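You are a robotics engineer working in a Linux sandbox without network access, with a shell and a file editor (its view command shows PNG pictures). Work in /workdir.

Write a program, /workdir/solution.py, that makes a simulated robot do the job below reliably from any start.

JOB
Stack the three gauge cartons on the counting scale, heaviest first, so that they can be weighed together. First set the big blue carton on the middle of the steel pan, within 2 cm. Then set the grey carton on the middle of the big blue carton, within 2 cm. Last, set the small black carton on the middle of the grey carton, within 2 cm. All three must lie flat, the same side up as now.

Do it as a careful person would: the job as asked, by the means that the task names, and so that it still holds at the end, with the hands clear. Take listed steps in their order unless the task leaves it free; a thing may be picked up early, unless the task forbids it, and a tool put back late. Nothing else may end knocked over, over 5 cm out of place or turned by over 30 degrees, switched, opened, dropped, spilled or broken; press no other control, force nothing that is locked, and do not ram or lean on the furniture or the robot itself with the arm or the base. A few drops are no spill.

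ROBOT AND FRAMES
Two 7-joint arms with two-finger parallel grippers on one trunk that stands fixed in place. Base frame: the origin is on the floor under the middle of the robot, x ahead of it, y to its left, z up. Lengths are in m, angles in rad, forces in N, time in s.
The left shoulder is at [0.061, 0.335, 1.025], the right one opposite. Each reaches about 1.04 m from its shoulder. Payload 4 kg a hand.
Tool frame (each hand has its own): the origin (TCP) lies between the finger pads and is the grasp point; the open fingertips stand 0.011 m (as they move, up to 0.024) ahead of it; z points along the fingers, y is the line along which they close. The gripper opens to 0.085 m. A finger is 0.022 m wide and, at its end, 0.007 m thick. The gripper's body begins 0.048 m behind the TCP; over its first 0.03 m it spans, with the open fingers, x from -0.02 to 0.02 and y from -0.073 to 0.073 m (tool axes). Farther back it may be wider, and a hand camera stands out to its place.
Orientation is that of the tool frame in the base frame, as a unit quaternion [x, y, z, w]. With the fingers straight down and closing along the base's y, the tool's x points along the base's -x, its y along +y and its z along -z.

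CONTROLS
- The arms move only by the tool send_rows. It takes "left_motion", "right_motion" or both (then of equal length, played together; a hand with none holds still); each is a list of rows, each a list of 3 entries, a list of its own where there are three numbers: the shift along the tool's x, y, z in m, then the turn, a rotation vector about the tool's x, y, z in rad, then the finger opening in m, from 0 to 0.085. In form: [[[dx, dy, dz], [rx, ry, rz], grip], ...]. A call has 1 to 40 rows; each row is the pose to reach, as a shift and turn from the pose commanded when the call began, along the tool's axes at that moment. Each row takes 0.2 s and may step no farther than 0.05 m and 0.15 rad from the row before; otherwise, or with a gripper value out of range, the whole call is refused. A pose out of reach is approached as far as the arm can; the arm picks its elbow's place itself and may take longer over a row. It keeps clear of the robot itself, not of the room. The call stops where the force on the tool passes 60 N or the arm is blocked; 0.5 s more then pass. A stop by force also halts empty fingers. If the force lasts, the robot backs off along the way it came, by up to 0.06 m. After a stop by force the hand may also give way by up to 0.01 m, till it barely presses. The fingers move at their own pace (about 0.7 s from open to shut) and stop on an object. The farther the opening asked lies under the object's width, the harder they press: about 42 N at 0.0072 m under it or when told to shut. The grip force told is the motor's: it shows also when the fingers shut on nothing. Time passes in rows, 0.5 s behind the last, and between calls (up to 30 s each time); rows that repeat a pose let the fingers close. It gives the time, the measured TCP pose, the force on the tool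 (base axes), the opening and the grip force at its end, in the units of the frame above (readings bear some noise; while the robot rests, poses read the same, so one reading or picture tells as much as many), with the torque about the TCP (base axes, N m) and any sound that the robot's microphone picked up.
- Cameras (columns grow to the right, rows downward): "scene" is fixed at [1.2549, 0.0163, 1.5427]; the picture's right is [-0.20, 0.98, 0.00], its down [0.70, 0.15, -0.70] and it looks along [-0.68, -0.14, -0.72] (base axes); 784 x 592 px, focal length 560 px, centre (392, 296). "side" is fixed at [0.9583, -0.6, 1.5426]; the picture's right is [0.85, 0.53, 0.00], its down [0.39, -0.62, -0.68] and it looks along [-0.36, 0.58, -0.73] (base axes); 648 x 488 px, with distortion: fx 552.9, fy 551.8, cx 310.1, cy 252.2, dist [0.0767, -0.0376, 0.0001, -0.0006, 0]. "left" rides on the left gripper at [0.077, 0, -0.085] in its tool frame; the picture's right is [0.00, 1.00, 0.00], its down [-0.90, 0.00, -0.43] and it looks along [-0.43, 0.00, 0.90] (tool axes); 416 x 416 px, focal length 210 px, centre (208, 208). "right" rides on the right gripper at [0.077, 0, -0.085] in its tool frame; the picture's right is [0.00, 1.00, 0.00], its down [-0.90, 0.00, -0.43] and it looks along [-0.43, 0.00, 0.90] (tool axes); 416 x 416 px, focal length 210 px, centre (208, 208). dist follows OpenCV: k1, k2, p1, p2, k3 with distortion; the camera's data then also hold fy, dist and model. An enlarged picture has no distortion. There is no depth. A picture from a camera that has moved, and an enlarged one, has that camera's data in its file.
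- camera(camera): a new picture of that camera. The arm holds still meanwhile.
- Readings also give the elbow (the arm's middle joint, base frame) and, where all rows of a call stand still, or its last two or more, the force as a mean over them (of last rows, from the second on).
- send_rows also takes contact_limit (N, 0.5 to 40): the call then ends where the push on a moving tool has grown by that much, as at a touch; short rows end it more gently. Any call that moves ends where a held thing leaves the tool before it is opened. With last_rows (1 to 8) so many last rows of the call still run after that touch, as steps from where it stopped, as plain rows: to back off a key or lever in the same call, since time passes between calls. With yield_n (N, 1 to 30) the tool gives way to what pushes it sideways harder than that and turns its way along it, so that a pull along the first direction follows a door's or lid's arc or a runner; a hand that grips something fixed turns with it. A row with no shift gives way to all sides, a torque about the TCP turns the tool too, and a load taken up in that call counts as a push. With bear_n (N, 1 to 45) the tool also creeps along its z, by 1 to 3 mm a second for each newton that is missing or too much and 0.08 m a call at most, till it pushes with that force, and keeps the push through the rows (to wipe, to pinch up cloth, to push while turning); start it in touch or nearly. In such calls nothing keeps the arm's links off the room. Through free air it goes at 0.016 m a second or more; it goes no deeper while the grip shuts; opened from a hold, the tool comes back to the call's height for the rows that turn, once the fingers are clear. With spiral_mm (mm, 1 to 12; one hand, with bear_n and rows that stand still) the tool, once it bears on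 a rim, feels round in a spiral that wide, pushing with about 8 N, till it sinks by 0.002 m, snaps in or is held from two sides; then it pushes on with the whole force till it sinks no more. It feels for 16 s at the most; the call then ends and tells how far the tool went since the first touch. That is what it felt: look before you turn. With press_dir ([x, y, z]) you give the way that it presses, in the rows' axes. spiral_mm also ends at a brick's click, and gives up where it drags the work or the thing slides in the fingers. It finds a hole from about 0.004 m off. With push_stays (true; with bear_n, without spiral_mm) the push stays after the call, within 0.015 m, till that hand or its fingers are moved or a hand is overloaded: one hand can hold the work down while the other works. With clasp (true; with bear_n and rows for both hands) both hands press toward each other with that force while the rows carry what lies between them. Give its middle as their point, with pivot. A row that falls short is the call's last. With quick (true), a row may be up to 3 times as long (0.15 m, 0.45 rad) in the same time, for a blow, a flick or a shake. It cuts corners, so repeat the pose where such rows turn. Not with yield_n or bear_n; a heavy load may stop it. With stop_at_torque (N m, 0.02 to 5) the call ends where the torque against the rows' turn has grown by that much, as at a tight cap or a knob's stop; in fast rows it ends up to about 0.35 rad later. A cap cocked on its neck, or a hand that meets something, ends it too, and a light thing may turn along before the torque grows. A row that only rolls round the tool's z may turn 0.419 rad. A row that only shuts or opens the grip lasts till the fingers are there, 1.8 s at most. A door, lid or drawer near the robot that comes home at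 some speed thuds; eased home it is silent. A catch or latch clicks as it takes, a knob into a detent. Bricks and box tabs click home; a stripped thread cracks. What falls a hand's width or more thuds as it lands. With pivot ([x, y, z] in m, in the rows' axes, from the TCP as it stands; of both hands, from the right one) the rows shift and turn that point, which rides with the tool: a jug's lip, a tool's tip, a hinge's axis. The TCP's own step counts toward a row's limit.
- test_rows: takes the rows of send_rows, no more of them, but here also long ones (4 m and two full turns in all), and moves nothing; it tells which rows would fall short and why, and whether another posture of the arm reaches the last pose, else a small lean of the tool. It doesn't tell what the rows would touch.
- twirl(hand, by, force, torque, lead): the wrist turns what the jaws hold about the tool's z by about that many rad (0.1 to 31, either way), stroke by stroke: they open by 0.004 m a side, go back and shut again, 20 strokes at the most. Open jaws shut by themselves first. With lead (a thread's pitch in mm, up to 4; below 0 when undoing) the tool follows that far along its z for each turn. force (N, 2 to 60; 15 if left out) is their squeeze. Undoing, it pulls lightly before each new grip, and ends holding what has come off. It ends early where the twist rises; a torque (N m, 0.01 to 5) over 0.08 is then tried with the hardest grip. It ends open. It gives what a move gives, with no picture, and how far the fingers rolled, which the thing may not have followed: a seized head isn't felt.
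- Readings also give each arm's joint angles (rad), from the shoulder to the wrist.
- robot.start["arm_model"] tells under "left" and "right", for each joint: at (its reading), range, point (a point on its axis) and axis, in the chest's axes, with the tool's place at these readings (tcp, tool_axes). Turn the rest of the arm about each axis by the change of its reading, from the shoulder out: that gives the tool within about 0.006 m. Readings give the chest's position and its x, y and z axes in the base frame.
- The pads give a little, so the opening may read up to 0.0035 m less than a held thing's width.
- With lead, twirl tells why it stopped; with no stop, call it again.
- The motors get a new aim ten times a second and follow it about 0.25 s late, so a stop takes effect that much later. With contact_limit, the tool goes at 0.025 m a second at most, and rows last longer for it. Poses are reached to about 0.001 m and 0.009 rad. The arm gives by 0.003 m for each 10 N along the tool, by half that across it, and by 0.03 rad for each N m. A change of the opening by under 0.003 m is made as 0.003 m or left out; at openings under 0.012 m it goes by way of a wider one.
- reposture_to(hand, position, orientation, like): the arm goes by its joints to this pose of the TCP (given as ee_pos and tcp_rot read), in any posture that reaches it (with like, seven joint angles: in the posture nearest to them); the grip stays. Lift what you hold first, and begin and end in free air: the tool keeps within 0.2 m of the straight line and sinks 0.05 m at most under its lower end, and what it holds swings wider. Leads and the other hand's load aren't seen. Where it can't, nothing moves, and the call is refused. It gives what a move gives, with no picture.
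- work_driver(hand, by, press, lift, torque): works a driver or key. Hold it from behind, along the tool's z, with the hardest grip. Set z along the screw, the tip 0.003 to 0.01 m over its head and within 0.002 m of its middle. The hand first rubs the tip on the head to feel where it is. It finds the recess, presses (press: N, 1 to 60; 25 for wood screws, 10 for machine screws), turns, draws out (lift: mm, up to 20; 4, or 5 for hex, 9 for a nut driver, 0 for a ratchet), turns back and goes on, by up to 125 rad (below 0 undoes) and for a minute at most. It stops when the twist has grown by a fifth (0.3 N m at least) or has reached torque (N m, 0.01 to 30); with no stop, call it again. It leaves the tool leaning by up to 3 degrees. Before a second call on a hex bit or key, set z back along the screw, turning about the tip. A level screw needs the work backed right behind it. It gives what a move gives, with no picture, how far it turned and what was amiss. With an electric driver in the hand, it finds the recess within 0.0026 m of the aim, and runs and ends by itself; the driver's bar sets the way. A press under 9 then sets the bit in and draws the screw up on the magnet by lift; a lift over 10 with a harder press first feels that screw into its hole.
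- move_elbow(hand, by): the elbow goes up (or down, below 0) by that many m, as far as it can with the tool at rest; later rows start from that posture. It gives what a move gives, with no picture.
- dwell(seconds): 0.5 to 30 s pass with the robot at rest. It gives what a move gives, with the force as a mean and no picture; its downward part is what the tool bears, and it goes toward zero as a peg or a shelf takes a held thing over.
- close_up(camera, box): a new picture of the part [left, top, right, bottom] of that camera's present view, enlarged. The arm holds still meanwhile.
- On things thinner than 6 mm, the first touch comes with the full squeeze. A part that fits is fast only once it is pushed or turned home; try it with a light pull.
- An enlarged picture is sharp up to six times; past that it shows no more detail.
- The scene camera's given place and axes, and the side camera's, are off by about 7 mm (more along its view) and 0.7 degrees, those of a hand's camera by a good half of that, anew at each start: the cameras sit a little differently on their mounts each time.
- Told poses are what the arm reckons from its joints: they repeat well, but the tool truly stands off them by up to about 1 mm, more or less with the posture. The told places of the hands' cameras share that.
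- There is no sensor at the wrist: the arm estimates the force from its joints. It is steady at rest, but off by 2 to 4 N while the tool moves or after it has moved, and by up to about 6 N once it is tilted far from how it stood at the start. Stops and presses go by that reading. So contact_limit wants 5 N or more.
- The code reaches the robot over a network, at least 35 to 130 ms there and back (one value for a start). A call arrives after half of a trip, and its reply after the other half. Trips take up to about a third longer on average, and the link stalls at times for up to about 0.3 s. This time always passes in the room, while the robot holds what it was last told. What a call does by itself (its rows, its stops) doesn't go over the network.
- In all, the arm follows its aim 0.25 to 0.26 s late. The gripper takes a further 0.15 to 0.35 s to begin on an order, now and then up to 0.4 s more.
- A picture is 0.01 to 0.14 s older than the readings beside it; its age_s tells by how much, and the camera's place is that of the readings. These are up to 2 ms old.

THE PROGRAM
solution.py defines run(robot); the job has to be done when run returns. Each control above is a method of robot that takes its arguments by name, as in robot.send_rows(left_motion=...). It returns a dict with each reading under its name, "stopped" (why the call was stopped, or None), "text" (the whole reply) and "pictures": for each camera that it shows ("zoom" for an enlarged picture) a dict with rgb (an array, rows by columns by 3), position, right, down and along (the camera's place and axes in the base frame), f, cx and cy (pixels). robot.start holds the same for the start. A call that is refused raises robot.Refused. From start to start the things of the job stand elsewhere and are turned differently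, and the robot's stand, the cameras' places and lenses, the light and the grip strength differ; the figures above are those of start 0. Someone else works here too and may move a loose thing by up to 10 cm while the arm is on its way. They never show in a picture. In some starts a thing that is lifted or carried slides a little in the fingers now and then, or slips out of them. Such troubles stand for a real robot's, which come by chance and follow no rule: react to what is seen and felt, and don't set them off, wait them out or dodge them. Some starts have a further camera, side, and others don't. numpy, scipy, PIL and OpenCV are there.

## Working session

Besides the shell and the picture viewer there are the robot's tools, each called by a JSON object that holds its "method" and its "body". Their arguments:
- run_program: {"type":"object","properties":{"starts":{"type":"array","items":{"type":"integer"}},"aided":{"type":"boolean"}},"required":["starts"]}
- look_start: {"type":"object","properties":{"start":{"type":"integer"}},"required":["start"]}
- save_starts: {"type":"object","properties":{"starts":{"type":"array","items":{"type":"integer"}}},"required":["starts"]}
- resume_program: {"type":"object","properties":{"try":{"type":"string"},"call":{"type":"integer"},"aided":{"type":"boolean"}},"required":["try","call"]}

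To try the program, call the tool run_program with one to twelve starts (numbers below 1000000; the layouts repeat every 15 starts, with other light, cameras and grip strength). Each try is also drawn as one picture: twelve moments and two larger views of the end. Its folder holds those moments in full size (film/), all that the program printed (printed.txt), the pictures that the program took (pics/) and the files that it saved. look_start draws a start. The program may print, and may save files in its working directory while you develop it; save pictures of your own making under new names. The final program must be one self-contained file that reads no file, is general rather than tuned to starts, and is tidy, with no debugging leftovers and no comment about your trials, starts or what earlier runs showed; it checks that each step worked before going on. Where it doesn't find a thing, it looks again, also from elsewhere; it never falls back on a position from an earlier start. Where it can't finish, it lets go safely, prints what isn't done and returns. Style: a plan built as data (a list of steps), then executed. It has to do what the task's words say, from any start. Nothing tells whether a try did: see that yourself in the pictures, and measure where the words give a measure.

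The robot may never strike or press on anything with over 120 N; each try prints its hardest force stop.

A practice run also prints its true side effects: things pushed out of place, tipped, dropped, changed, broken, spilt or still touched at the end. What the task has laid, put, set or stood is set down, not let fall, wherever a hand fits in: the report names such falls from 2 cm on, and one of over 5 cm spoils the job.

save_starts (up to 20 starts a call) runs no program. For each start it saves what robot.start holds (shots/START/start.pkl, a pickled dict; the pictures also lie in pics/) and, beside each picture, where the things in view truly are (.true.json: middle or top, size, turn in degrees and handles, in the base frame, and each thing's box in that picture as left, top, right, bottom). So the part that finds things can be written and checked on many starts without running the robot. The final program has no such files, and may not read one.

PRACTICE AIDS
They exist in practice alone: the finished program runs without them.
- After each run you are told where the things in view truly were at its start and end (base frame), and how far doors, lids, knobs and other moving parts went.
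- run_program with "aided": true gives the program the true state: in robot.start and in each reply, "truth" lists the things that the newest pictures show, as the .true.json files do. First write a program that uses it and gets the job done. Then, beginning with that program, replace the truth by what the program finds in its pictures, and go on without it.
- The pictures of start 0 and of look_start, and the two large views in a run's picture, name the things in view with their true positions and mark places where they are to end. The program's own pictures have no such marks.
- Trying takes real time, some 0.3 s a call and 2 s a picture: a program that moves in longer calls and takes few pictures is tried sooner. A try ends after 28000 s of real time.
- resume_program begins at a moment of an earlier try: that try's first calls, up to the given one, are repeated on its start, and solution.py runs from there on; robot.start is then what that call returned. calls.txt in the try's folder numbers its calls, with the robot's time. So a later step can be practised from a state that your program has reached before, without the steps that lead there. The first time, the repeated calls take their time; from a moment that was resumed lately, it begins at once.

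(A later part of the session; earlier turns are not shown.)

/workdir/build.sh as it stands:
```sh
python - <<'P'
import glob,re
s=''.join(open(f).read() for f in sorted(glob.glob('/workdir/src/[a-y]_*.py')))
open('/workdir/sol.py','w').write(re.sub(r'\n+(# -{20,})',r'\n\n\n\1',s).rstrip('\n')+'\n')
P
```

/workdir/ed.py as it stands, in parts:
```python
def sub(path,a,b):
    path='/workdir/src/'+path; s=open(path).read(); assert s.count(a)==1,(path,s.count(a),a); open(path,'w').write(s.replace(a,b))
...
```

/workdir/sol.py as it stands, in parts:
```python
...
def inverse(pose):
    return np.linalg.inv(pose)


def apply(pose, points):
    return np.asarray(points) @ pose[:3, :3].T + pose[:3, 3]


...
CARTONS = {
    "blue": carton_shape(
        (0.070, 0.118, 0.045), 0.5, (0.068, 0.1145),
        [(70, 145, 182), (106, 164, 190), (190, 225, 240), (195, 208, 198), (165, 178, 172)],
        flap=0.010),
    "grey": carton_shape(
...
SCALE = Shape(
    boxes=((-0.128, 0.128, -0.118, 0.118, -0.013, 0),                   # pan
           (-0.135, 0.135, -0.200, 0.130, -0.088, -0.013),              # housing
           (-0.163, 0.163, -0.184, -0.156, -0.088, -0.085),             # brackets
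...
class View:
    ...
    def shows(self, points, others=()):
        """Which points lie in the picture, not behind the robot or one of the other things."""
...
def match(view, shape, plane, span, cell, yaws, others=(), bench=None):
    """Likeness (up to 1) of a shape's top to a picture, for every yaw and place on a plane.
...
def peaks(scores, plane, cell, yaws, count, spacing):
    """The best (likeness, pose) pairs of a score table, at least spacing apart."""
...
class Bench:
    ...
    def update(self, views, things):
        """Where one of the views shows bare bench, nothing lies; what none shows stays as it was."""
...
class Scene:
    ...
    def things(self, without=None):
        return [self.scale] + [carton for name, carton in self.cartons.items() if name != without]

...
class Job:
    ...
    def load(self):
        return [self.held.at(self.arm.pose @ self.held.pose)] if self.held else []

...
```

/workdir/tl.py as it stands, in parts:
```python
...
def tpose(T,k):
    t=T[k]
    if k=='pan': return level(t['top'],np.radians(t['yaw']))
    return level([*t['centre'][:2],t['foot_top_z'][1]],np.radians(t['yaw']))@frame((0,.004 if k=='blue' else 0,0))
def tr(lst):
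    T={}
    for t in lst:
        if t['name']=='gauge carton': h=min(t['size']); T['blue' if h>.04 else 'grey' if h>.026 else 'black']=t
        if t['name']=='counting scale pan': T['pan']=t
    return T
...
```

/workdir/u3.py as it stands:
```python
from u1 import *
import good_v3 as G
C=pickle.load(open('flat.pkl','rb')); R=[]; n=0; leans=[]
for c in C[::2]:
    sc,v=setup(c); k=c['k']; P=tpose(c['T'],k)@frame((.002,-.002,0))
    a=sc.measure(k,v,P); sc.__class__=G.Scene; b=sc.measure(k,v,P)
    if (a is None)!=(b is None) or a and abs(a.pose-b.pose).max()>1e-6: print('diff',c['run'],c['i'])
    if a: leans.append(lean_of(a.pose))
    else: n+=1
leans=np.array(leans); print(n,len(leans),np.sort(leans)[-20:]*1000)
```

{"method": "run_program", "body": {"starts": [7,11,12,14], "aided": true}}

```text
start 7: the program ran to its end; ended at 499 s after 313 calls; force stops 0; side effects: none; picture: runs/032_start7/film.png
truly, at the start (base frame, m): gauge carton middle [0.619, 0.049, 0.822], turned -45.0 degrees; counting scale pan top [0.919, 0.099, 0.888], turned -45.0 degrees; gauge carton middle [0.66, -0.071, 0.817], turned -45.0 degrees; gauge carton middle [0.791, -0.238, 0.809], turned -45.0 degrees
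truly, at the end (base frame, m): gauge carton middle [0.917, 0.101, 0.909], turned -91.0 degrees; counting scale pan top [0.919, 0.099, 0.887], turned -45.0 degrees; gauge carton middle [0.922, 0.098, 0.949], turned -92.0 degrees; gauge carton middle [0.918, 0.098, 0.975], turned -83.0 degrees
truly, parts that move: counting scale tare button slides from 0 (shut) to 3 (open) mm: -0 at the start, -0 to -0 on the way, -0 at the end; counting scale one piece button slides from 0 (shut) to 3 (open) mm: -0 at the start, -0 to -0 on the way, -0 at the end; counting scale power switch turns from 0 (shut) to 70 (open) degrees: 0 at the start, 0 to 0 on the way, 0 at the end; scale pan slides from -2 (shut) to 6 (open) mm: -0 at the start, -0 to 2.3 on the way, 1.2 at the end; first sorting bench top drawer slides from 0 (shut) to 380 (open) mm: 0 at the start, 0 to 0 on the way, 0 at the end; first sorting bench middle drawer slides from 0 (shut) to 380 (open) mm: 0 at the start, 0 to 0 on the way, 0 at the end
SCEN {'blue': 'on black side', 'grey': 'ledge', 'black': 'ledge'}
LEANED blue on black side 18
set the blue carton on the pan: injected
set the blue carton on the pan: the blue carton is no longer where it was
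LEANED grey ledge 11
set the grey carton on the blue one: injected
set the grey carton on the blue one: the grey carton did not meet its support at the right height
LEANED black ledge 11
set the black carton on the grey one: injected

start 11: the program ran to its end; ended at 551 s after 326 calls; force stops 0; side effects: none; picture: runs/032_start11/film.png
truly, at the start (base frame, m): gauge carton middle [0.537, -0.086, 0.822], turned -45.0 degrees; counting scale pan top [0.813, 0.064, 0.888], turned -45.0 degrees; gauge carton middle [0.542, -0.198, 0.817], turned -45.0 degrees; gauge carton middle [0.779, -0.209, 0.811], turned -45.0 degrees; counting scale tare button middle [0.603, -0.019, 0.847], slid to -0.0 (shut 0.0, open 0.003); counting scale power switch middle [0.718, -0.145, 0.845], turned to 0.0 degrees (shut 0.0, open 70.0); counting scale one piece button middle [0.653, -0.068, 0.847], slid to -0.0 (shut 0.0, open 0.003); large hex nut middle [0.784, -0.326, 0.812], turned -70.0 degrees; scale pan middle [0.813, 0.064, 0.883], slid to -0.0 (shut -0.002, open 0.006); large hex nut middle [0.821, -0.36, 0.812], turned -62.0 degrees; large hex nut middle [0.832, -0.275, 0.812], turned -63.0 degrees
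truly, at the end (base frame, m): gauge carton middle [0.809, 0.061, 0.909], turned -45.0 degrees; counting scale pan top [0.813, 0.064, 0.887], turned -45.0 degrees; gauge carton middle [0.814, 0.064, 0.949], turned -50.0 degrees; gauge carton middle [0.716, -0.032, 0.889], turned -135.0 degrees
truly, parts that move: counting scale tare button slides from 0 (shut) to 3 (open) mm: -0 at the start, -0 to -0 on the way, -0 at the end; counting scale power switch turns from 0 (shut) to 70 (open) degrees: 0 at the start, 0 to 0 on the way, 0 at the end; counting scale one piece button slides from 0 (shut) to 3 (open) mm: -0 at the start, -0 to -0 on the way, -0 at the end; scale pan slides from -2 (shut) to 6 (open) mm: -0 at the start, -0 to 1.5 on the way, 1.1 at the end; first sorting bench top drawer slides from 0 (shut) to 380 (open) mm: 0 at the start, 0 to 0 on the way, 0 at the end; first sorting bench middle drawer slides from 0 (shut) to 380 (open) mm: 0 at the start, 0 to 0 on the way, 0 at the end
SCEN {'blue': 'ledge', 'grey': 'on flank', 'black': 'ledge side'}
LEANED blue ledge 11
set the blue carton on the pan: injected
LEANED grey on flank 33
set the grey carton on the blue one: injected
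LEANED black ledge side 19
set the black carton on the grey one: injected
set the black carton on the grey one: the fingers have no room at the black carton
set the black carton on the grey one: the fingers have no room at the black carton
set the black carton on the grey one: the fingers have no room at the black carton
set the black carton on the grey one: the fingers have no room at the black carton
set the black carton on the grey one: the fingers have no room at the black carton
set the black carton on the grey one: the fingers have no room at the black carton
set the black carton on the grey one: the fingers have no room at the black carton
set the black carton on the grey one: the fingers have no room at the black carton
set the black carton on the grey one: the fingers have no room at the black carton
not done: set the black carton on the grey one

start 12: the program ran to its end; ended at 419 s after 273 calls; force stops 0; side effects: none; picture: runs/032_start12/film.png
truly, at the start (base frame, m): gauge carton middle [0.563, -0.1, 0.822], turned -45.0 degrees; counting scale pan top [0.849, 0.028, 0.888], turned -45.0 degrees; gauge carton middle [0.655, -0.192, 0.817], turned -45.0 degrees; gauge carton middle [0.808, -0.266, 0.809], turned -45.0 degrees; counting scale one piece button middle [0.688, -0.104, 0.847], slid to -0.0 (shut 0.0, open 0.003)
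truly, at the end (base frame, m): gauge carton middle [0.846, 0.024, 0.909], turned -44.0 degrees; gauge carton middle [0.849, 0.026, 0.949], turned -44.0 degrees; gauge carton middle [0.848, 0.026, 0.975], turned -104.0 degrees
truly, parts that move: counting scale one piece button slides from 0 (shut) to 3 (open) mm: -0 at the start, -0 to -0 on the way, -0 at the end; counting scale power switch turns from 0 (shut) to 70 (open) degrees: 0 at the start, 0 to 0 on the way, 0 at the end; scale pan slides from -2 (shut) to 6 (open) mm: -0 at the start, -0 to 1.6 on the way, 1.2 at the end; counting scale tare button slides from 0 (shut) to 3 (open) mm: -0 at the start, -0 to -0 on the way, -0 at the end; first sorting bench top drawer slides from 0 (shut) to 380 (open) mm: 0 at the start, 0 to 0 on the way, 0 at the end; first sorting bench middle drawer slides from 0 (shut) to 380 (open) mm: 0 at the start, 0 to 0 on the way, 0 at the end
SCEN {'blue': 'on black', 'grey': 'on end', 'black': 'ledge side'}
set the blue carton on the pan: the right arm did not arrive (stopped in row 5 (right hand): the held thing left the tool; the commanded pose is now the measured one)
LEANED blue on black 12
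set the blue carton on the pan: injected
set the grey carton on the blue one: the grey carton is no longer where it was
LEANED grey on end 37
set the grey carton on the blue one: injected
LEANED black ledge side 19
set the black carton on the grey one: injected

start 14: the program ran to its end; ended at 454 s after 268 calls; force stops 0; side effects: none; picture: runs/032_start14/film.png
truly, at the start (base frame, m): gauge carton middle [0.6, -0.174, 0.822], turned -45.0 degrees; counting scale pan top [0.884, 0.064, 0.888], turned -45.0 degrees; gauge carton middle [0.658, -0.219, 0.817], turned -45.0 degrees; gauge carton middle [0.798, -0.296, 0.809], turned -45.0 degrees; counting scale tare button middle [0.674, -0.019, 0.847], slid to -0.0 (shut 0.0, open 0.003); counting scale one piece button middle [0.723, -0.069, 0.847], slid to -0.0 (shut 0.0, open 0.003)
truly, at the end (base frame, m): gauge carton middle [0.888, 0.065, 0.909], turned 124.0 degrees; counting scale pan top [0.884, 0.064, 0.887], turned -45.0 degrees; gauge carton middle [0.882, 0.063, 0.949], turned -56.0 degrees; gauge carton middle [0.881, 0.063, 0.975], turned -57.0 degrees
truly, parts that move: counting scale tare button slides from 0 (shut) to 3 (open) mm: -0 at the start, -0 to -0 on the way, -0 at the end; counting scale one piece button slides from 0 (shut) to 3 (open) mm: -0 at the start, -0 to -0 on the way, -0 at the end; counting scale power switch turns from 0 (shut) to 70 (open) degrees: 0 at the start, 0 to 0 on the way, 0 at the end; scale pan slides from -2 (shut) to 6 (open) mm: -0 at the start, -0 to 1.6 on the way, 1.2 at the end; first sorting bench top drawer slides from 0 (shut) to 380 (open) mm: 0 at the start, 0 to 0 on the way, 0 at the end; first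 sorting bench middle drawer slides from 0 (shut) to 380 (open) mm: 0 at the start, 0 to 0 on the way, 0 at the end
SCEN {'blue': 'on black', 'grey': 'button', 'black': 'ledge side'}
set the blue carton on the pan: the blue carton is no longer where it was
LEANED blue on black 12
set the blue carton on the pan: injected
LEANED grey button 30
set the grey carton on the blue one: injected
LEANED black ledge side 19
set the black carton on the grey one: injected
set the black carton on the grey one: the fingers have no room at the black carton
set the black carton on the grey one: the fingers have no room at the black carton
```

```bash
cd /workdir && cp good_v3.py solution.py && grep -v "pic#" runs/032_start7/dbg.txt | cut -c1-190 | grep -B22 -A8 "did not meet" | head -60; echo; grep -E "study black|PICK black" runs/032_start1[14]/dbg.txt | cut -c1-150 | head -12
```

```text
RECOVER  cpu55
FIND grey cpu55
  measure grey NONE
  study grey [825.8   4.7 913.5] yaw-45 err[-0.2  2.2 -5.6] tilt 15/20
PICK grey right tilt68 [ 0.  -8.8  9.1] w2.05 open0.065 out[0. 0. 0.] goal[918.1  97.9 967.6] cpu61
  measure grey [826.1   5.  913.6] yaw-45 err[-0.2  2.6 -5.6] tilt 15/20
    send r t295 [818.   -2.5 920.3] w 0.0648 g 0.1 f [0.8, -0.2, 1.1] 
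  feel_down False 1.1
  measure grey [825.8   5.6 913.7] yaw-44 err[-0.7  2.9 -5.6] tilt 15/20
    send r t298 [817.6  -3.4 921.2] w 0.0496 g 31.6 f [0.1, -1.6, 3.9] 
    send r t299 [818.3  -2.7 953. ] w 0.0496 g 30.1 f [1.5, -0.4, -3.3] 
    send r t300 [ 817.8   -2.4 1001.5] w 0.0496 g 30.6 f [1.2, -0.5, -4.4] 
    send r t303 [ 817.6   -3.3 1019.2] w 0.0496 g 30.7 f [-0.2, 0.8, -4.1] 
  check_hold grey err[ 0.3  3.8 -5.9] tilt 5/1 slide[ 0.1  1.5 -0.9  0.7 -0.4 -1.4]
  measure blue [920.8  98.  933.7] yaw-92 err[ 2.8 -0.1  1.2] tilt 0/0
PUT_DOWN [918.1  97.9 967.6] cpu62
    send r t306 [ 908.2   94.6 1004.5] w 0.0496 g 30.5 f [0.2, 0.2, -3.3] 
  check_hold grey err[ 0.   2.7 -5.1] tilt 6/1 slide[ 0.2  1.2 -0.4  0.1 -0.3 -1.4]
    send r t308 [ 909.9   94.4 1000.1] w 0.0496 g 30.3 f [1.0, 0.4, -3.1] 
    send r t312 [908.4  95.3 977.3] w 0.0496 g 30.4 f [0.0, 0.3, -0.3] stopped in row 19 (right hand): the force on the tool changed by as much as was asked; the
    send r t314 [907.1  95.5 972. ] w 0.0492 g 30.4 f [-1.8, -0.3, 4.5] 
  feel_down False 4.8
  !put_down: the grey carton did not meet its support at the right height
RECOVER  cpu62
UNLOAD  cpu62
PUT_DOWN [580.4 -30.3 834.6] cpu63
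    send r t319 [569.2 -29.8 868.9] w 0.0492 g 30.8 f [0.4, 0.6, -3.3] 
  check_hold grey err[-0.3  2.4 -4.4] tilt 1/5 slide[ 0.1  0.3  0.1  5.2  0.7 -0.9]
    send r t321 [572.8 -30.1 872.3] w 0.0492 g 29.9 f [0.1, 0.7, -4.1] 
  check_hold grey err[-0.3  3.  -4.4] tilt 5/0 slide[ 0.5  0.4 -0.7  5.4  0.6 -1. ]
    send r t323 [572.1 -30.2 866.2] w 0.0492 g 30.3 f [-0.1, 0.6, -3.9] 

runs/032_start11/dbg.txt:PICK black right tilt40 [  0.  -28.4  14.4] w0.93 open0.059 out[0. 0. 0.] goal[716.8 -34.  899.1] cpu73
runs/032_start11/dbg.txt:  study black [715.1 -34.3 896.1] yaw-134 err[-0.9  1.  -1.6] tilt 26/25
runs/032_start11/dbg.txt:  study black [715.  -34.2 896.6] yaw-134 err[-1.1  0.8 -1.1] tilt 26/25
runs/032_start11/dbg.txt:  study black [714.6 -34.3 897.3] yaw-134 err[-1.2  0.8 -0.4] tilt 26/26
runs/032_start11/dbg.txt:  study black [715.  -34.6 895.7] yaw-134 err[-0.4  1.1 -1.8] tilt 26/24
runs/032_start11/dbg.txt:  study black [715.6 -34.6 895. ] yaw-134 err[-0.5  1.6 -2.7] tilt 26/24
runs/032_start11/dbg.txt:  study black [714.8 -34.3 896.6] yaw-134 err[-1.   1.  -1.1] tilt 26/26
runs/032_start11/dbg.txt:  study black [715.3 -34.4 895.4] yaw-134 err[-0.6  1.3 -2.3] tilt 26/24
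runs/032_start11/dbg.txt:  study black [714.7 -34.2 897. ] yaw-134 err[-1.2  0.9 -0.7] tilt 26/26
runs/032_start11/dbg.txt:  study black [714.7 -34.1 897.2] yaw-134 err[-1.4  0.7 -0.6] tilt 26/26
runs/032_start14/dbg.txt:PICK black right tilt24 [ 0.  -4.4 14.9] w2.18 open0.064 out[0. 0. 0.] goal[786.5 -33.8 899.6] cpu60
runs/032_start14/dbg.txt:  study black [786.6 -34.5 895.7] yaw-134 err[ 0.  -0.6 -1.7] tilt 27/22
```

View /workdir/runs/032_start11/film.png

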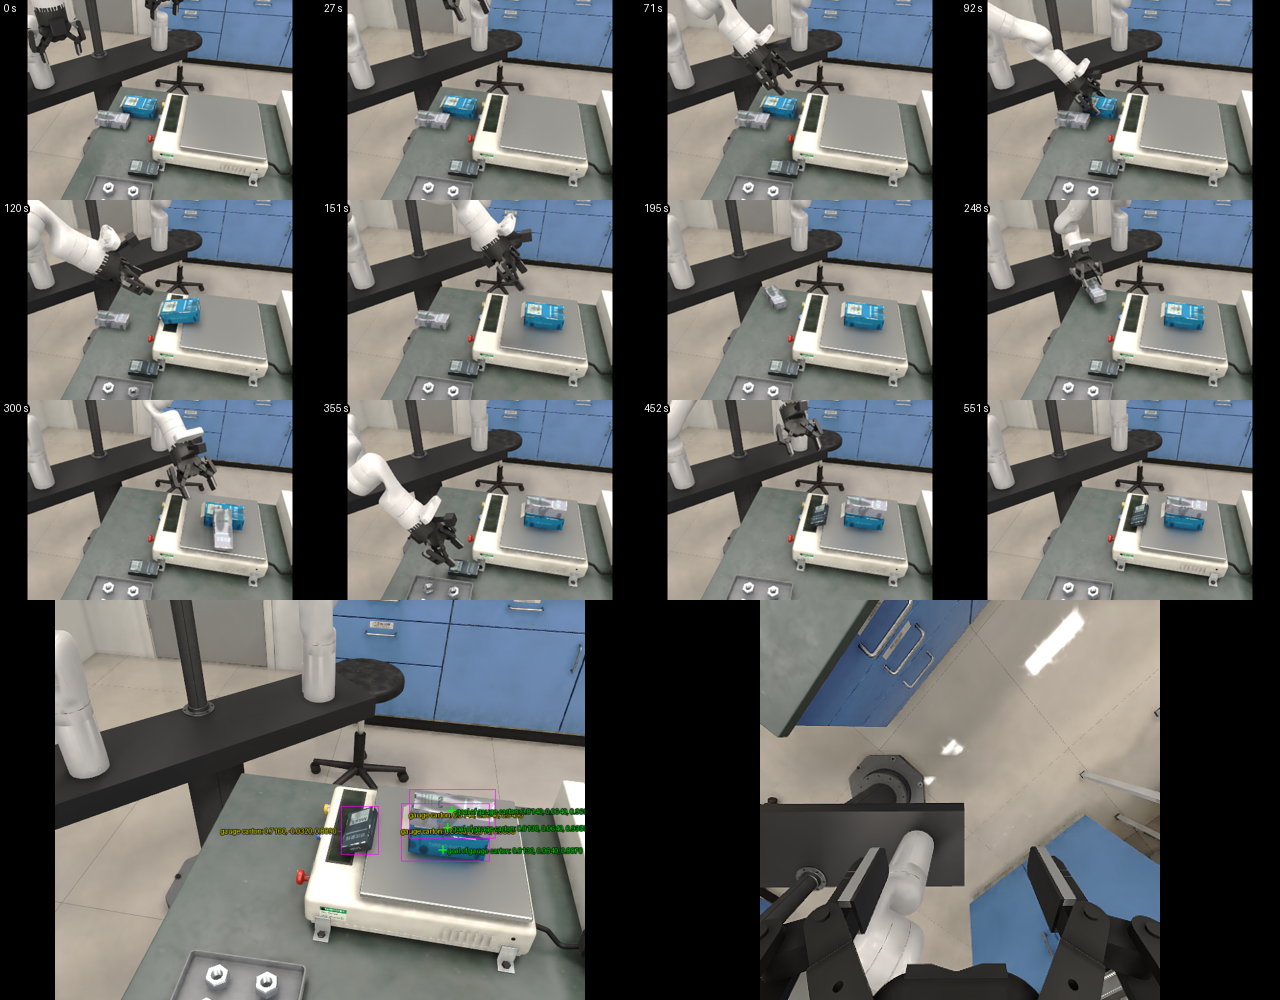

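```bash
cd /workdir && python - <<'P'
from u1 import *
seen=set()
for d in sorted(glob.glob('runs/029_*')+glob.glob('runs/03*')):
    L=pickle.load(open(d+'/log.pkl','rb')); T={}
    for e in L:
        now=tr(e['truth'] or []); T.update(now); s=e['camera']
        if s not in('left','right') or e['reading'][s+'_grasp_force']>3 or 'pan' not in T: continue
        for k in CARTONS:
            if k in now and .85<now[k]['foot_top_z'][0]<.883:
                t=now[k]; key=(d,k,t['tilt'])
                if key not in seen: seen.add(key); print(d[5:],k,t['tilt'],t['yaw'],t['foot_top_z'],apply(inverse(tpose(T,'pan')),t['centre'])*1000)
P
```

```text
029_start246 grey 12 -70.0 [0.862, 0.923] [  -0.7 -178.9    5. ]
030_start0 grey 15 -45.0 [0.87, 0.934] [   0.  -130.1   15. ]
030_start0 black 26 -135.0 [0.87, 0.907] [   0.  -137.2    2. ]
030_start0 black 20 -135.0 [0.87, 0.904] [  -2.8 -145.7    0. ]
030_start0 black 22 -136.0 [0.87, 0.905] [   0.  -142.8    1. ]
030_start10 black 15 -45.0 [0.87, 0.91] [   1.4 -142.8    3. ]
030_start6 black 14 -45.0 [0.87, 0.91] [   0.  -144.2    3. ]
030_start8 blue 15 -44.0 [0.867, 0.944] [   0.  -138.6   19. ]
030_start8 grey 36 -44.0 [0.87, 0.968] [   1.4 -108.9   32. ]
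031_start13 blue 19 -135.0 [0.87, 0.935] [  -4.9 -146.4   15. ]
031_start13 black 27 -135.0 [0.87, 0.908] [   0.  -135.8    2. ]
031_start3 blue 15 -44.0 [0.867, 0.945] [   0.  -137.2   19. ]
031_start5 blue 19 -135.0 [0.87, 0.936] [  -4.2 -144.2   15. ]
031_start5 black 27 -135.0 [0.87, 0.908] [   0.7 -136.5    2. ]
031_start9 blue 19 -134.0 [0.87, 0.936] [  -4.2 -144.2   15. ]
031_start9 black 15 -45.0 [0.87, 0.91] [   0.  -142.8    3. ]
032_start11 blue 15 -45.0 [0.867, 0.944] [   0.  -138.6   19. ]
032_start11 black 26 -135.0 [0.87, 0.908] [  -0.7 -136.5    2. ]
032_start12 grey 36 -44.0 [0.87, 0.968] [   2.1 -108.2   32. ]
032_start12 black 26 -135.0 [0.87, 0.908] [  -0.7 -136.5    2. ]
032_start14 black 27 -135.0 [0.87, 0.908] [   1.4 -135.8    2. ]
032_start7 grey 15 -45.0 [0.87, 0.934] [   0.7 -130.8   15. ]
032_start7 black 15 -45.0 [0.87, 0.91] [   0.7 -143.5    3. ]
```

```bash
cd /workdir && python - <<'P'
from ed import *
sub('a_head.py','(-0.128, 0.128, -0.118, 0.118, -0.013, 0), ','(-0.128, 0.128, -0.118, 0.118, -0.017, 0), ')
sub('a_head.py','(-0.135, 0.135, -0.200, 0.130, -0.088, -0.013), ','(-0.135, 0.135, -0.200, 0.130, -0.088, -0.017), ')
P
sh build.sh; diff good_v3.py sol.py; awk 'length>102' sol.py; python -m pyflakes sol.py 2>&1 | head
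```

```text
63a64,67
> def is_level(pose):
>     return lean_of(pose) < 0.002
> 
> 
206,207c210,211
<     boxes=((-0.128, 0.128, -0.118, 0.118, -0.013, 0),                   # pan
<            (-0.135, 0.135, -0.200, 0.130, -0.088, -0.013),              # housing
---
>     boxes=((-0.128, 0.128, -0.118, 0.118, -0.017, 0),                   # pan
>            (-0.135, 0.135, -0.200, 0.130, -0.088, -0.017),              # housing
741a746,749
> IN_SPACE = (0.004, 0.004, 0.008, 0.1, 0.1, 0.05)          # how far a carton's pose may be off
> IN_PLANE = (0.004, 0.004, 0.0003, 0.001, 0.001, 0.05)
> 
> 
813a822,824
>     def is_beyond(self, pose):
>         return self.at(self.to_edge, [pose[:3, 3]])[0] == 0
> 
849a861
>         found = [sight for sight in found if not self.floats(Thing(name, shape, sight[1]))]
851a864,869
>     def floats(self, carton):
>         """Whether a carton is too far from the bench and all known things to rest on them."""
>         skin = carton.skin
>         gaps = [thing.distance(skin).min() for thing in self.things(carton.name)]
>         return min(gaps + [skin[:, 2].min() - self.bench.height]) > 0.04
> 
866,876c884,900
<     def measure(self, name, view, guess, least_likeness=0.45):
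<         """The carton near a guessed pose, measured by its edges, or None if it is not there.
< 
<         It is taken to lie flat on something known, unless its edges clearly say otherwise.
<         """
<         shape, others, yaws = CARTONS[name], self.things(name), turns(2.5, 10)
<         scores = match(view, shape, guess, 0.012, 0.0015, yaws, others)
<         (likeness, pose), = peaks(scores, guess, 0.0015, yaws, 1, 0.012)
<         carton, radii = Thing(name, shape, pose), (0.005, 0.003, 0.002)
<         share = fit(carton, (0.004, 0.004, 0.008, 0.1, 0.1, 0.05), [view], radii, others)
<         height = min(np.add(self.resting_heights(name), shape.height),
---
>     def best_match(self, name, views, planes, span, cell, yaws):
>         """The (likeness, pose) of a carton's top that suits the views best, on one of the planes."""
>         shape, others, found = CARTONS[name], self.things(name), []
>         for plane in planes:
>             scores = np.mean([match(view, shape, plane, span, cell, yaws, others) for view in views], 0)
>             found += peaks(scores, plane, cell, yaws, 1, span)
>         return max(found, key=lambda sight: sight[0])
> 
>     def fitted(self, name, views, pose, doubt):
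>         """A carton laid on its edges in the views, and the share of them that were found."""
>         carton = Thing(name, CARTONS[name], pose)
>         return carton, fit(carton, doubt, views, (0.005, 0.003, 0.002), self.things(name))
> 
>     def settled(self, name, views, pose, sag, lean):
>         """Like fitted; within the given sag and lean of lying flat on something, it does so."""
>         carton, share = self.fitted(name, views, pose, IN_SPACE)
>         height = min(np.add(self.resting_heights(name), carton.shape.height),
878,879c902,903
<         if abs(height - carton.middle[2]) < 0.013 and lean_of(carton.pose) < 0.22:
<             eye = view.pose[:3, 3]
---
>         if abs(height - carton.middle[2]) < sag and lean_of(carton.pose) < lean:
>             eye = views[0].pose[:3, 3]
881,882c905
<             flat = carton.at(level(place, yaw_of(carton.pose)))
<             flat_share = fit(flat, (0.004, 0.004, 0.0003, 0.001, 0.001, 0.05), [view], radii, others)
---
>             flat, flat_share = self.fitted(name, views, level(place, yaw_of(carton.pose)), IN_PLANE)
884c907,919
<                 carton, share = flat, max(share, flat_share)
---
>                 return flat, max(share, flat_share)
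>         return carton, share
> 
>     def measure(self, name, view, guess, least_likeness=0.45):
>         """The carton near a guessed pose, or None if it is not there.
> 
>         One view tells little of a lean: a carton that is known to lean keeps its plane.
>         """
>         likeness, pose = self.best_match(name, [view], [guess], 0.012, 0.0015, turns(2.5, 10))
>         if is_level(guess):
>             carton, share = self.settled(name, [view], pose, 0.013, 0.22)
>         else:
>             carton, share = self.fitted(name, [view], pose, IN_PLANE)
887,888c922,939
<     def seek(self, name, view, centre, span):
<         """Like measure, where the carton may have any turn and lie at any height."""
---
>     def study(self, name, views, guess):
>         """Like measure, from several sides and a rough guess: the carton may lean on something."""
>         def best(pose, lifts, pitches, rolls):
>             planes = [raised(pose, lift) @ frame(turn=(pitch, roll, 0))
>                       for lift, pitch, roll in itertools.product(lifts, pitches, rolls)]
>             return self.best_match(name, views, planes, 0.024, 0.003, turns(7.5, 7.5))
> 
>         found = []
>         pitched = [best(guess, np.linspace(-0.04, 0.04, 7), [pitch], [0]) for pitch in turns(15, 45)]
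>         for _, pose in sorted(pitched, key=lambda sight: -sight[0])[:4]:
>             likeness, pose = best(pose, (-0.006, 0, 0.006), [0], turns(18, 36))
>             carton, share = self.settled(name, views, pose, 0.005, 0.09)
>             if likeness > 0.45 and share > 0.6:
>                 found.append((likeness + share, carton))
>         return max(found, key=lambda sight: sight[0])[1] if found else None
> 
>     def spot(self, name, view, centre, span):
>         """The rough pose of a carton that may have any turn and lie at any height, or None."""
892c943,947
<         return self.measure(name, view, pose) if likeness > 0.45 else None
---
>         return pose if likeness > 0.4 else None
> 
>     def seek(self, name, view, centre, span):
>         guess = self.spot(name, view, centre, span)
>         return None if guess is None else self.measure(name, view, guess)
998,1000c1053,1057
<         for pose in [raised(tools[hold], lift) for lift in (0, 0.02, 0.04)] + [ends[goal, hold]]:
<             room = min(room, scene.clearance(hand_skin(pose, opening), carton.name))
<             if room < 0.002 or worth + 200 * room <= best_worth:
---
>         way_in = [shifted(tools[hold], carton.pose[:3, 2] * lift) for lift in (0, 0.02, 0.04)]
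>         for hand in (hand_skin(pose, opening) for pose in way_in + [ends[goal, hold]]):
>             room = min(room, scene.clearance(hand, carton.name))
>             if (room < 0.002 or hand[:, 2].min() < scene.bench.height + 0.001
>                     or worth + 200 * room <= best_worth):
1049c1106
<     """How to draw a hemmed-in carton into the open with the fingertips on its top.
---
>     """How to draw a hemmed-in carton over the bench into the open, with the fingertips on its top.
1052a1110,1111
>     if carton.middle[2] - carton.shape.height > scene.bench.height + 0.004:
>         return None
1074c1133,1136
<     """Poses on bare bench in front of the scale that suit both arms, the roomier the cheaper."""
---
>     """Poses on bare bench in front of the scale, the roomier the cheaper.
> 
>     Those turned to suit both arms come before those squeezed in, in line with the scale.
>     """
1078,1084c1140,1147
<         pose = level(place, np.arctan2(-place[0], place[1]))
<         skin = carton.at(pose).skin
<         if bench.at(bench.to_edge, skin).min() > 0.008:
<             room = scene.clearance(skin, carton.name)
<             if room > 0.015:
<                 cost = 30 * (0.045 - min(room, 0.045)) + abs(place[1])
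<                 goals += [(pose @ level((0, 0, 0), turn), cost) for turn in (0, np.pi)]
---
>         for yaw, footing, gap, surcharge in ((np.arctan2(-place[0], place[1]), 0.008, 0.015, 0),
>                                              (yaw_of(scene.scale.pose), 0, 0.006, 1.2)):
>             skin = carton.at(level(place, yaw)).skin
>             if bench.at(bench.to_edge, skin).min() > footing:
>                 room = scene.clearance(skin, carton.name)
>                 if room > gap:
>                     cost = 30 * (0.045 - min(room, 0.045)) + abs(place[1]) + surcharge
>                     goals += [(level(place, yaw + turn), cost) for turn in (0, np.pi)]
1114a1178
>         self.wary = False       # whether the next carton sought may have fallen or been moved
1284c1348
<     def look_at(self, pose, distance=0.24):
---
>     def look_at(self, pose, distance=0.24, turn=0.0, tilt=0.7):
1286c1350
<         for arm in self.arms_in_turn():
---
>         for arm, farther in itertools.product(self.arms_in_turn(), (0, 0.06, 0.12)):
1289,1290c1353,1354
<             tool = arm.viewpoint(pose[:3, 3], heading, 0.7, distance)
<             if tool is not None:
---
>             tool = arm.viewpoint(pose[:3, 3], heading + turn, tilt, distance + farther)
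>             if tool is not None and self.scene.clearance(hand_skin(tool, OPEN)) > 0.02:
1297c1361
<         scene = self.scene
---
>         scene, bench = self.scene, self.scene.bench
1299a1364
>         self.wary = True
1301c1366
<         yield from scene.guesses(name, self.fixed_views())[:3]
---
>         yield from sorted(scene.guesses(name, self.fixed_views()), key=bench.is_beyond)[:3]
1304c1369,1385
<             yield from scene.guesses(name, [view] if view else [])[:1]
---
>             yield from sorted(scene.guesses(name, [view] if view else []), key=bench.is_beyond)[:1]
> 
>     def examine(self, name, place, view):
>         """The carton at or near the place that a view shows, or None.
> 
>         Unless it lies flat where it was expected, it is looked at from two more sides.
>         """
>         scene = self.scene
>         carton = scene.measure(name, view, place)
>         if carton and is_level(carton.pose) and not self.wary:
>             return carton
>         guess = carton.pose if carton else scene.spot(name, view, place[:3, 3], 0.14)
>         if guess is None:
>             return None
>         sides = [self.look_at(guess, 0.27, turn, 0.9) for turn in (-0.6, 0.6)]
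>         views = [view] + [side for side in sides if side]
>         return scene.study(name, views, guess) or scene.measure(name, view, guess)
1311,1315c1392
<             carton = view and (scene.measure(name, view, place)
<                                or scene.seek(name, view, place[:3, 3], 0.14))
<             if carton and apart(carton.pose, place) > 0.03:
<                 view = self.look_at(carton.pose) or view
<                 carton = scene.measure(name, view, carton.pose)
---
>             carton = view and self.examine(name, place, view)
1317c1394
<                 scene.cartons[name] = carton
---
>                 scene.cartons[name], self.wary = carton, False
1478c1555
<         arm = self.arm
---
>         arm, self.wary = self.arm, True
            scores = np.mean([match(view, shape, plane, span, cell, yaws, others) for view in views], 0)
        return view.shows(apply(carton.pose, carton.shape.top_points), self.things(carton.name)).mean()
python3.13: No module named pyflakes
```

```bash
cd /workdir && python - <<'P'
from ed import *
sub('d_scene.py','''            scores = np.mean([match(view, shape, plane, span, cell, yaws, others) for view in views], 0)
            found += peaks(scores, plane, cell, yaws, 1, span)
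''','''            scores = [match(view, shape, plane, span, cell, yaws, others) for view in views]
            found += peaks(np.mean(scores, 0), plane, cell, yaws, 1, span)
''')
sub('d_scene.py','''        return view.shows(apply(carton.pose, carton.shape.top_points), self.things(carton.name)).mean()
''','''        top = apply(carton.pose, carton.shape.top_points)
        return view.shows(top, self.things(carton.name)).mean()
''')
P
sh build.sh && python u3.py && cp sol.py good_v4.py && cp sol.py solution.py && rm -rf src_v4 && cp -r src src_v4 && md5sum solution.py && grep -n -i -E "open\(|pickle|truth|start [0-9]|trial|debug" solution.py | grep -v "trial\b.*[=(,)\[]" | head
```

```text
0 289 [ 0.1  0.1  0.1  0.1  0.1  0.1  0.1  0.1  0.1  0.1  0.1  0.1  0.1  0.1  0.1  0.1  0.1  0.1 15.5 42.3]
d2fbcabf83be54344e28e292196df8b6  solution.py
502:        step = trial * doubt
582:        camera.error = trial * camera.doubt
```

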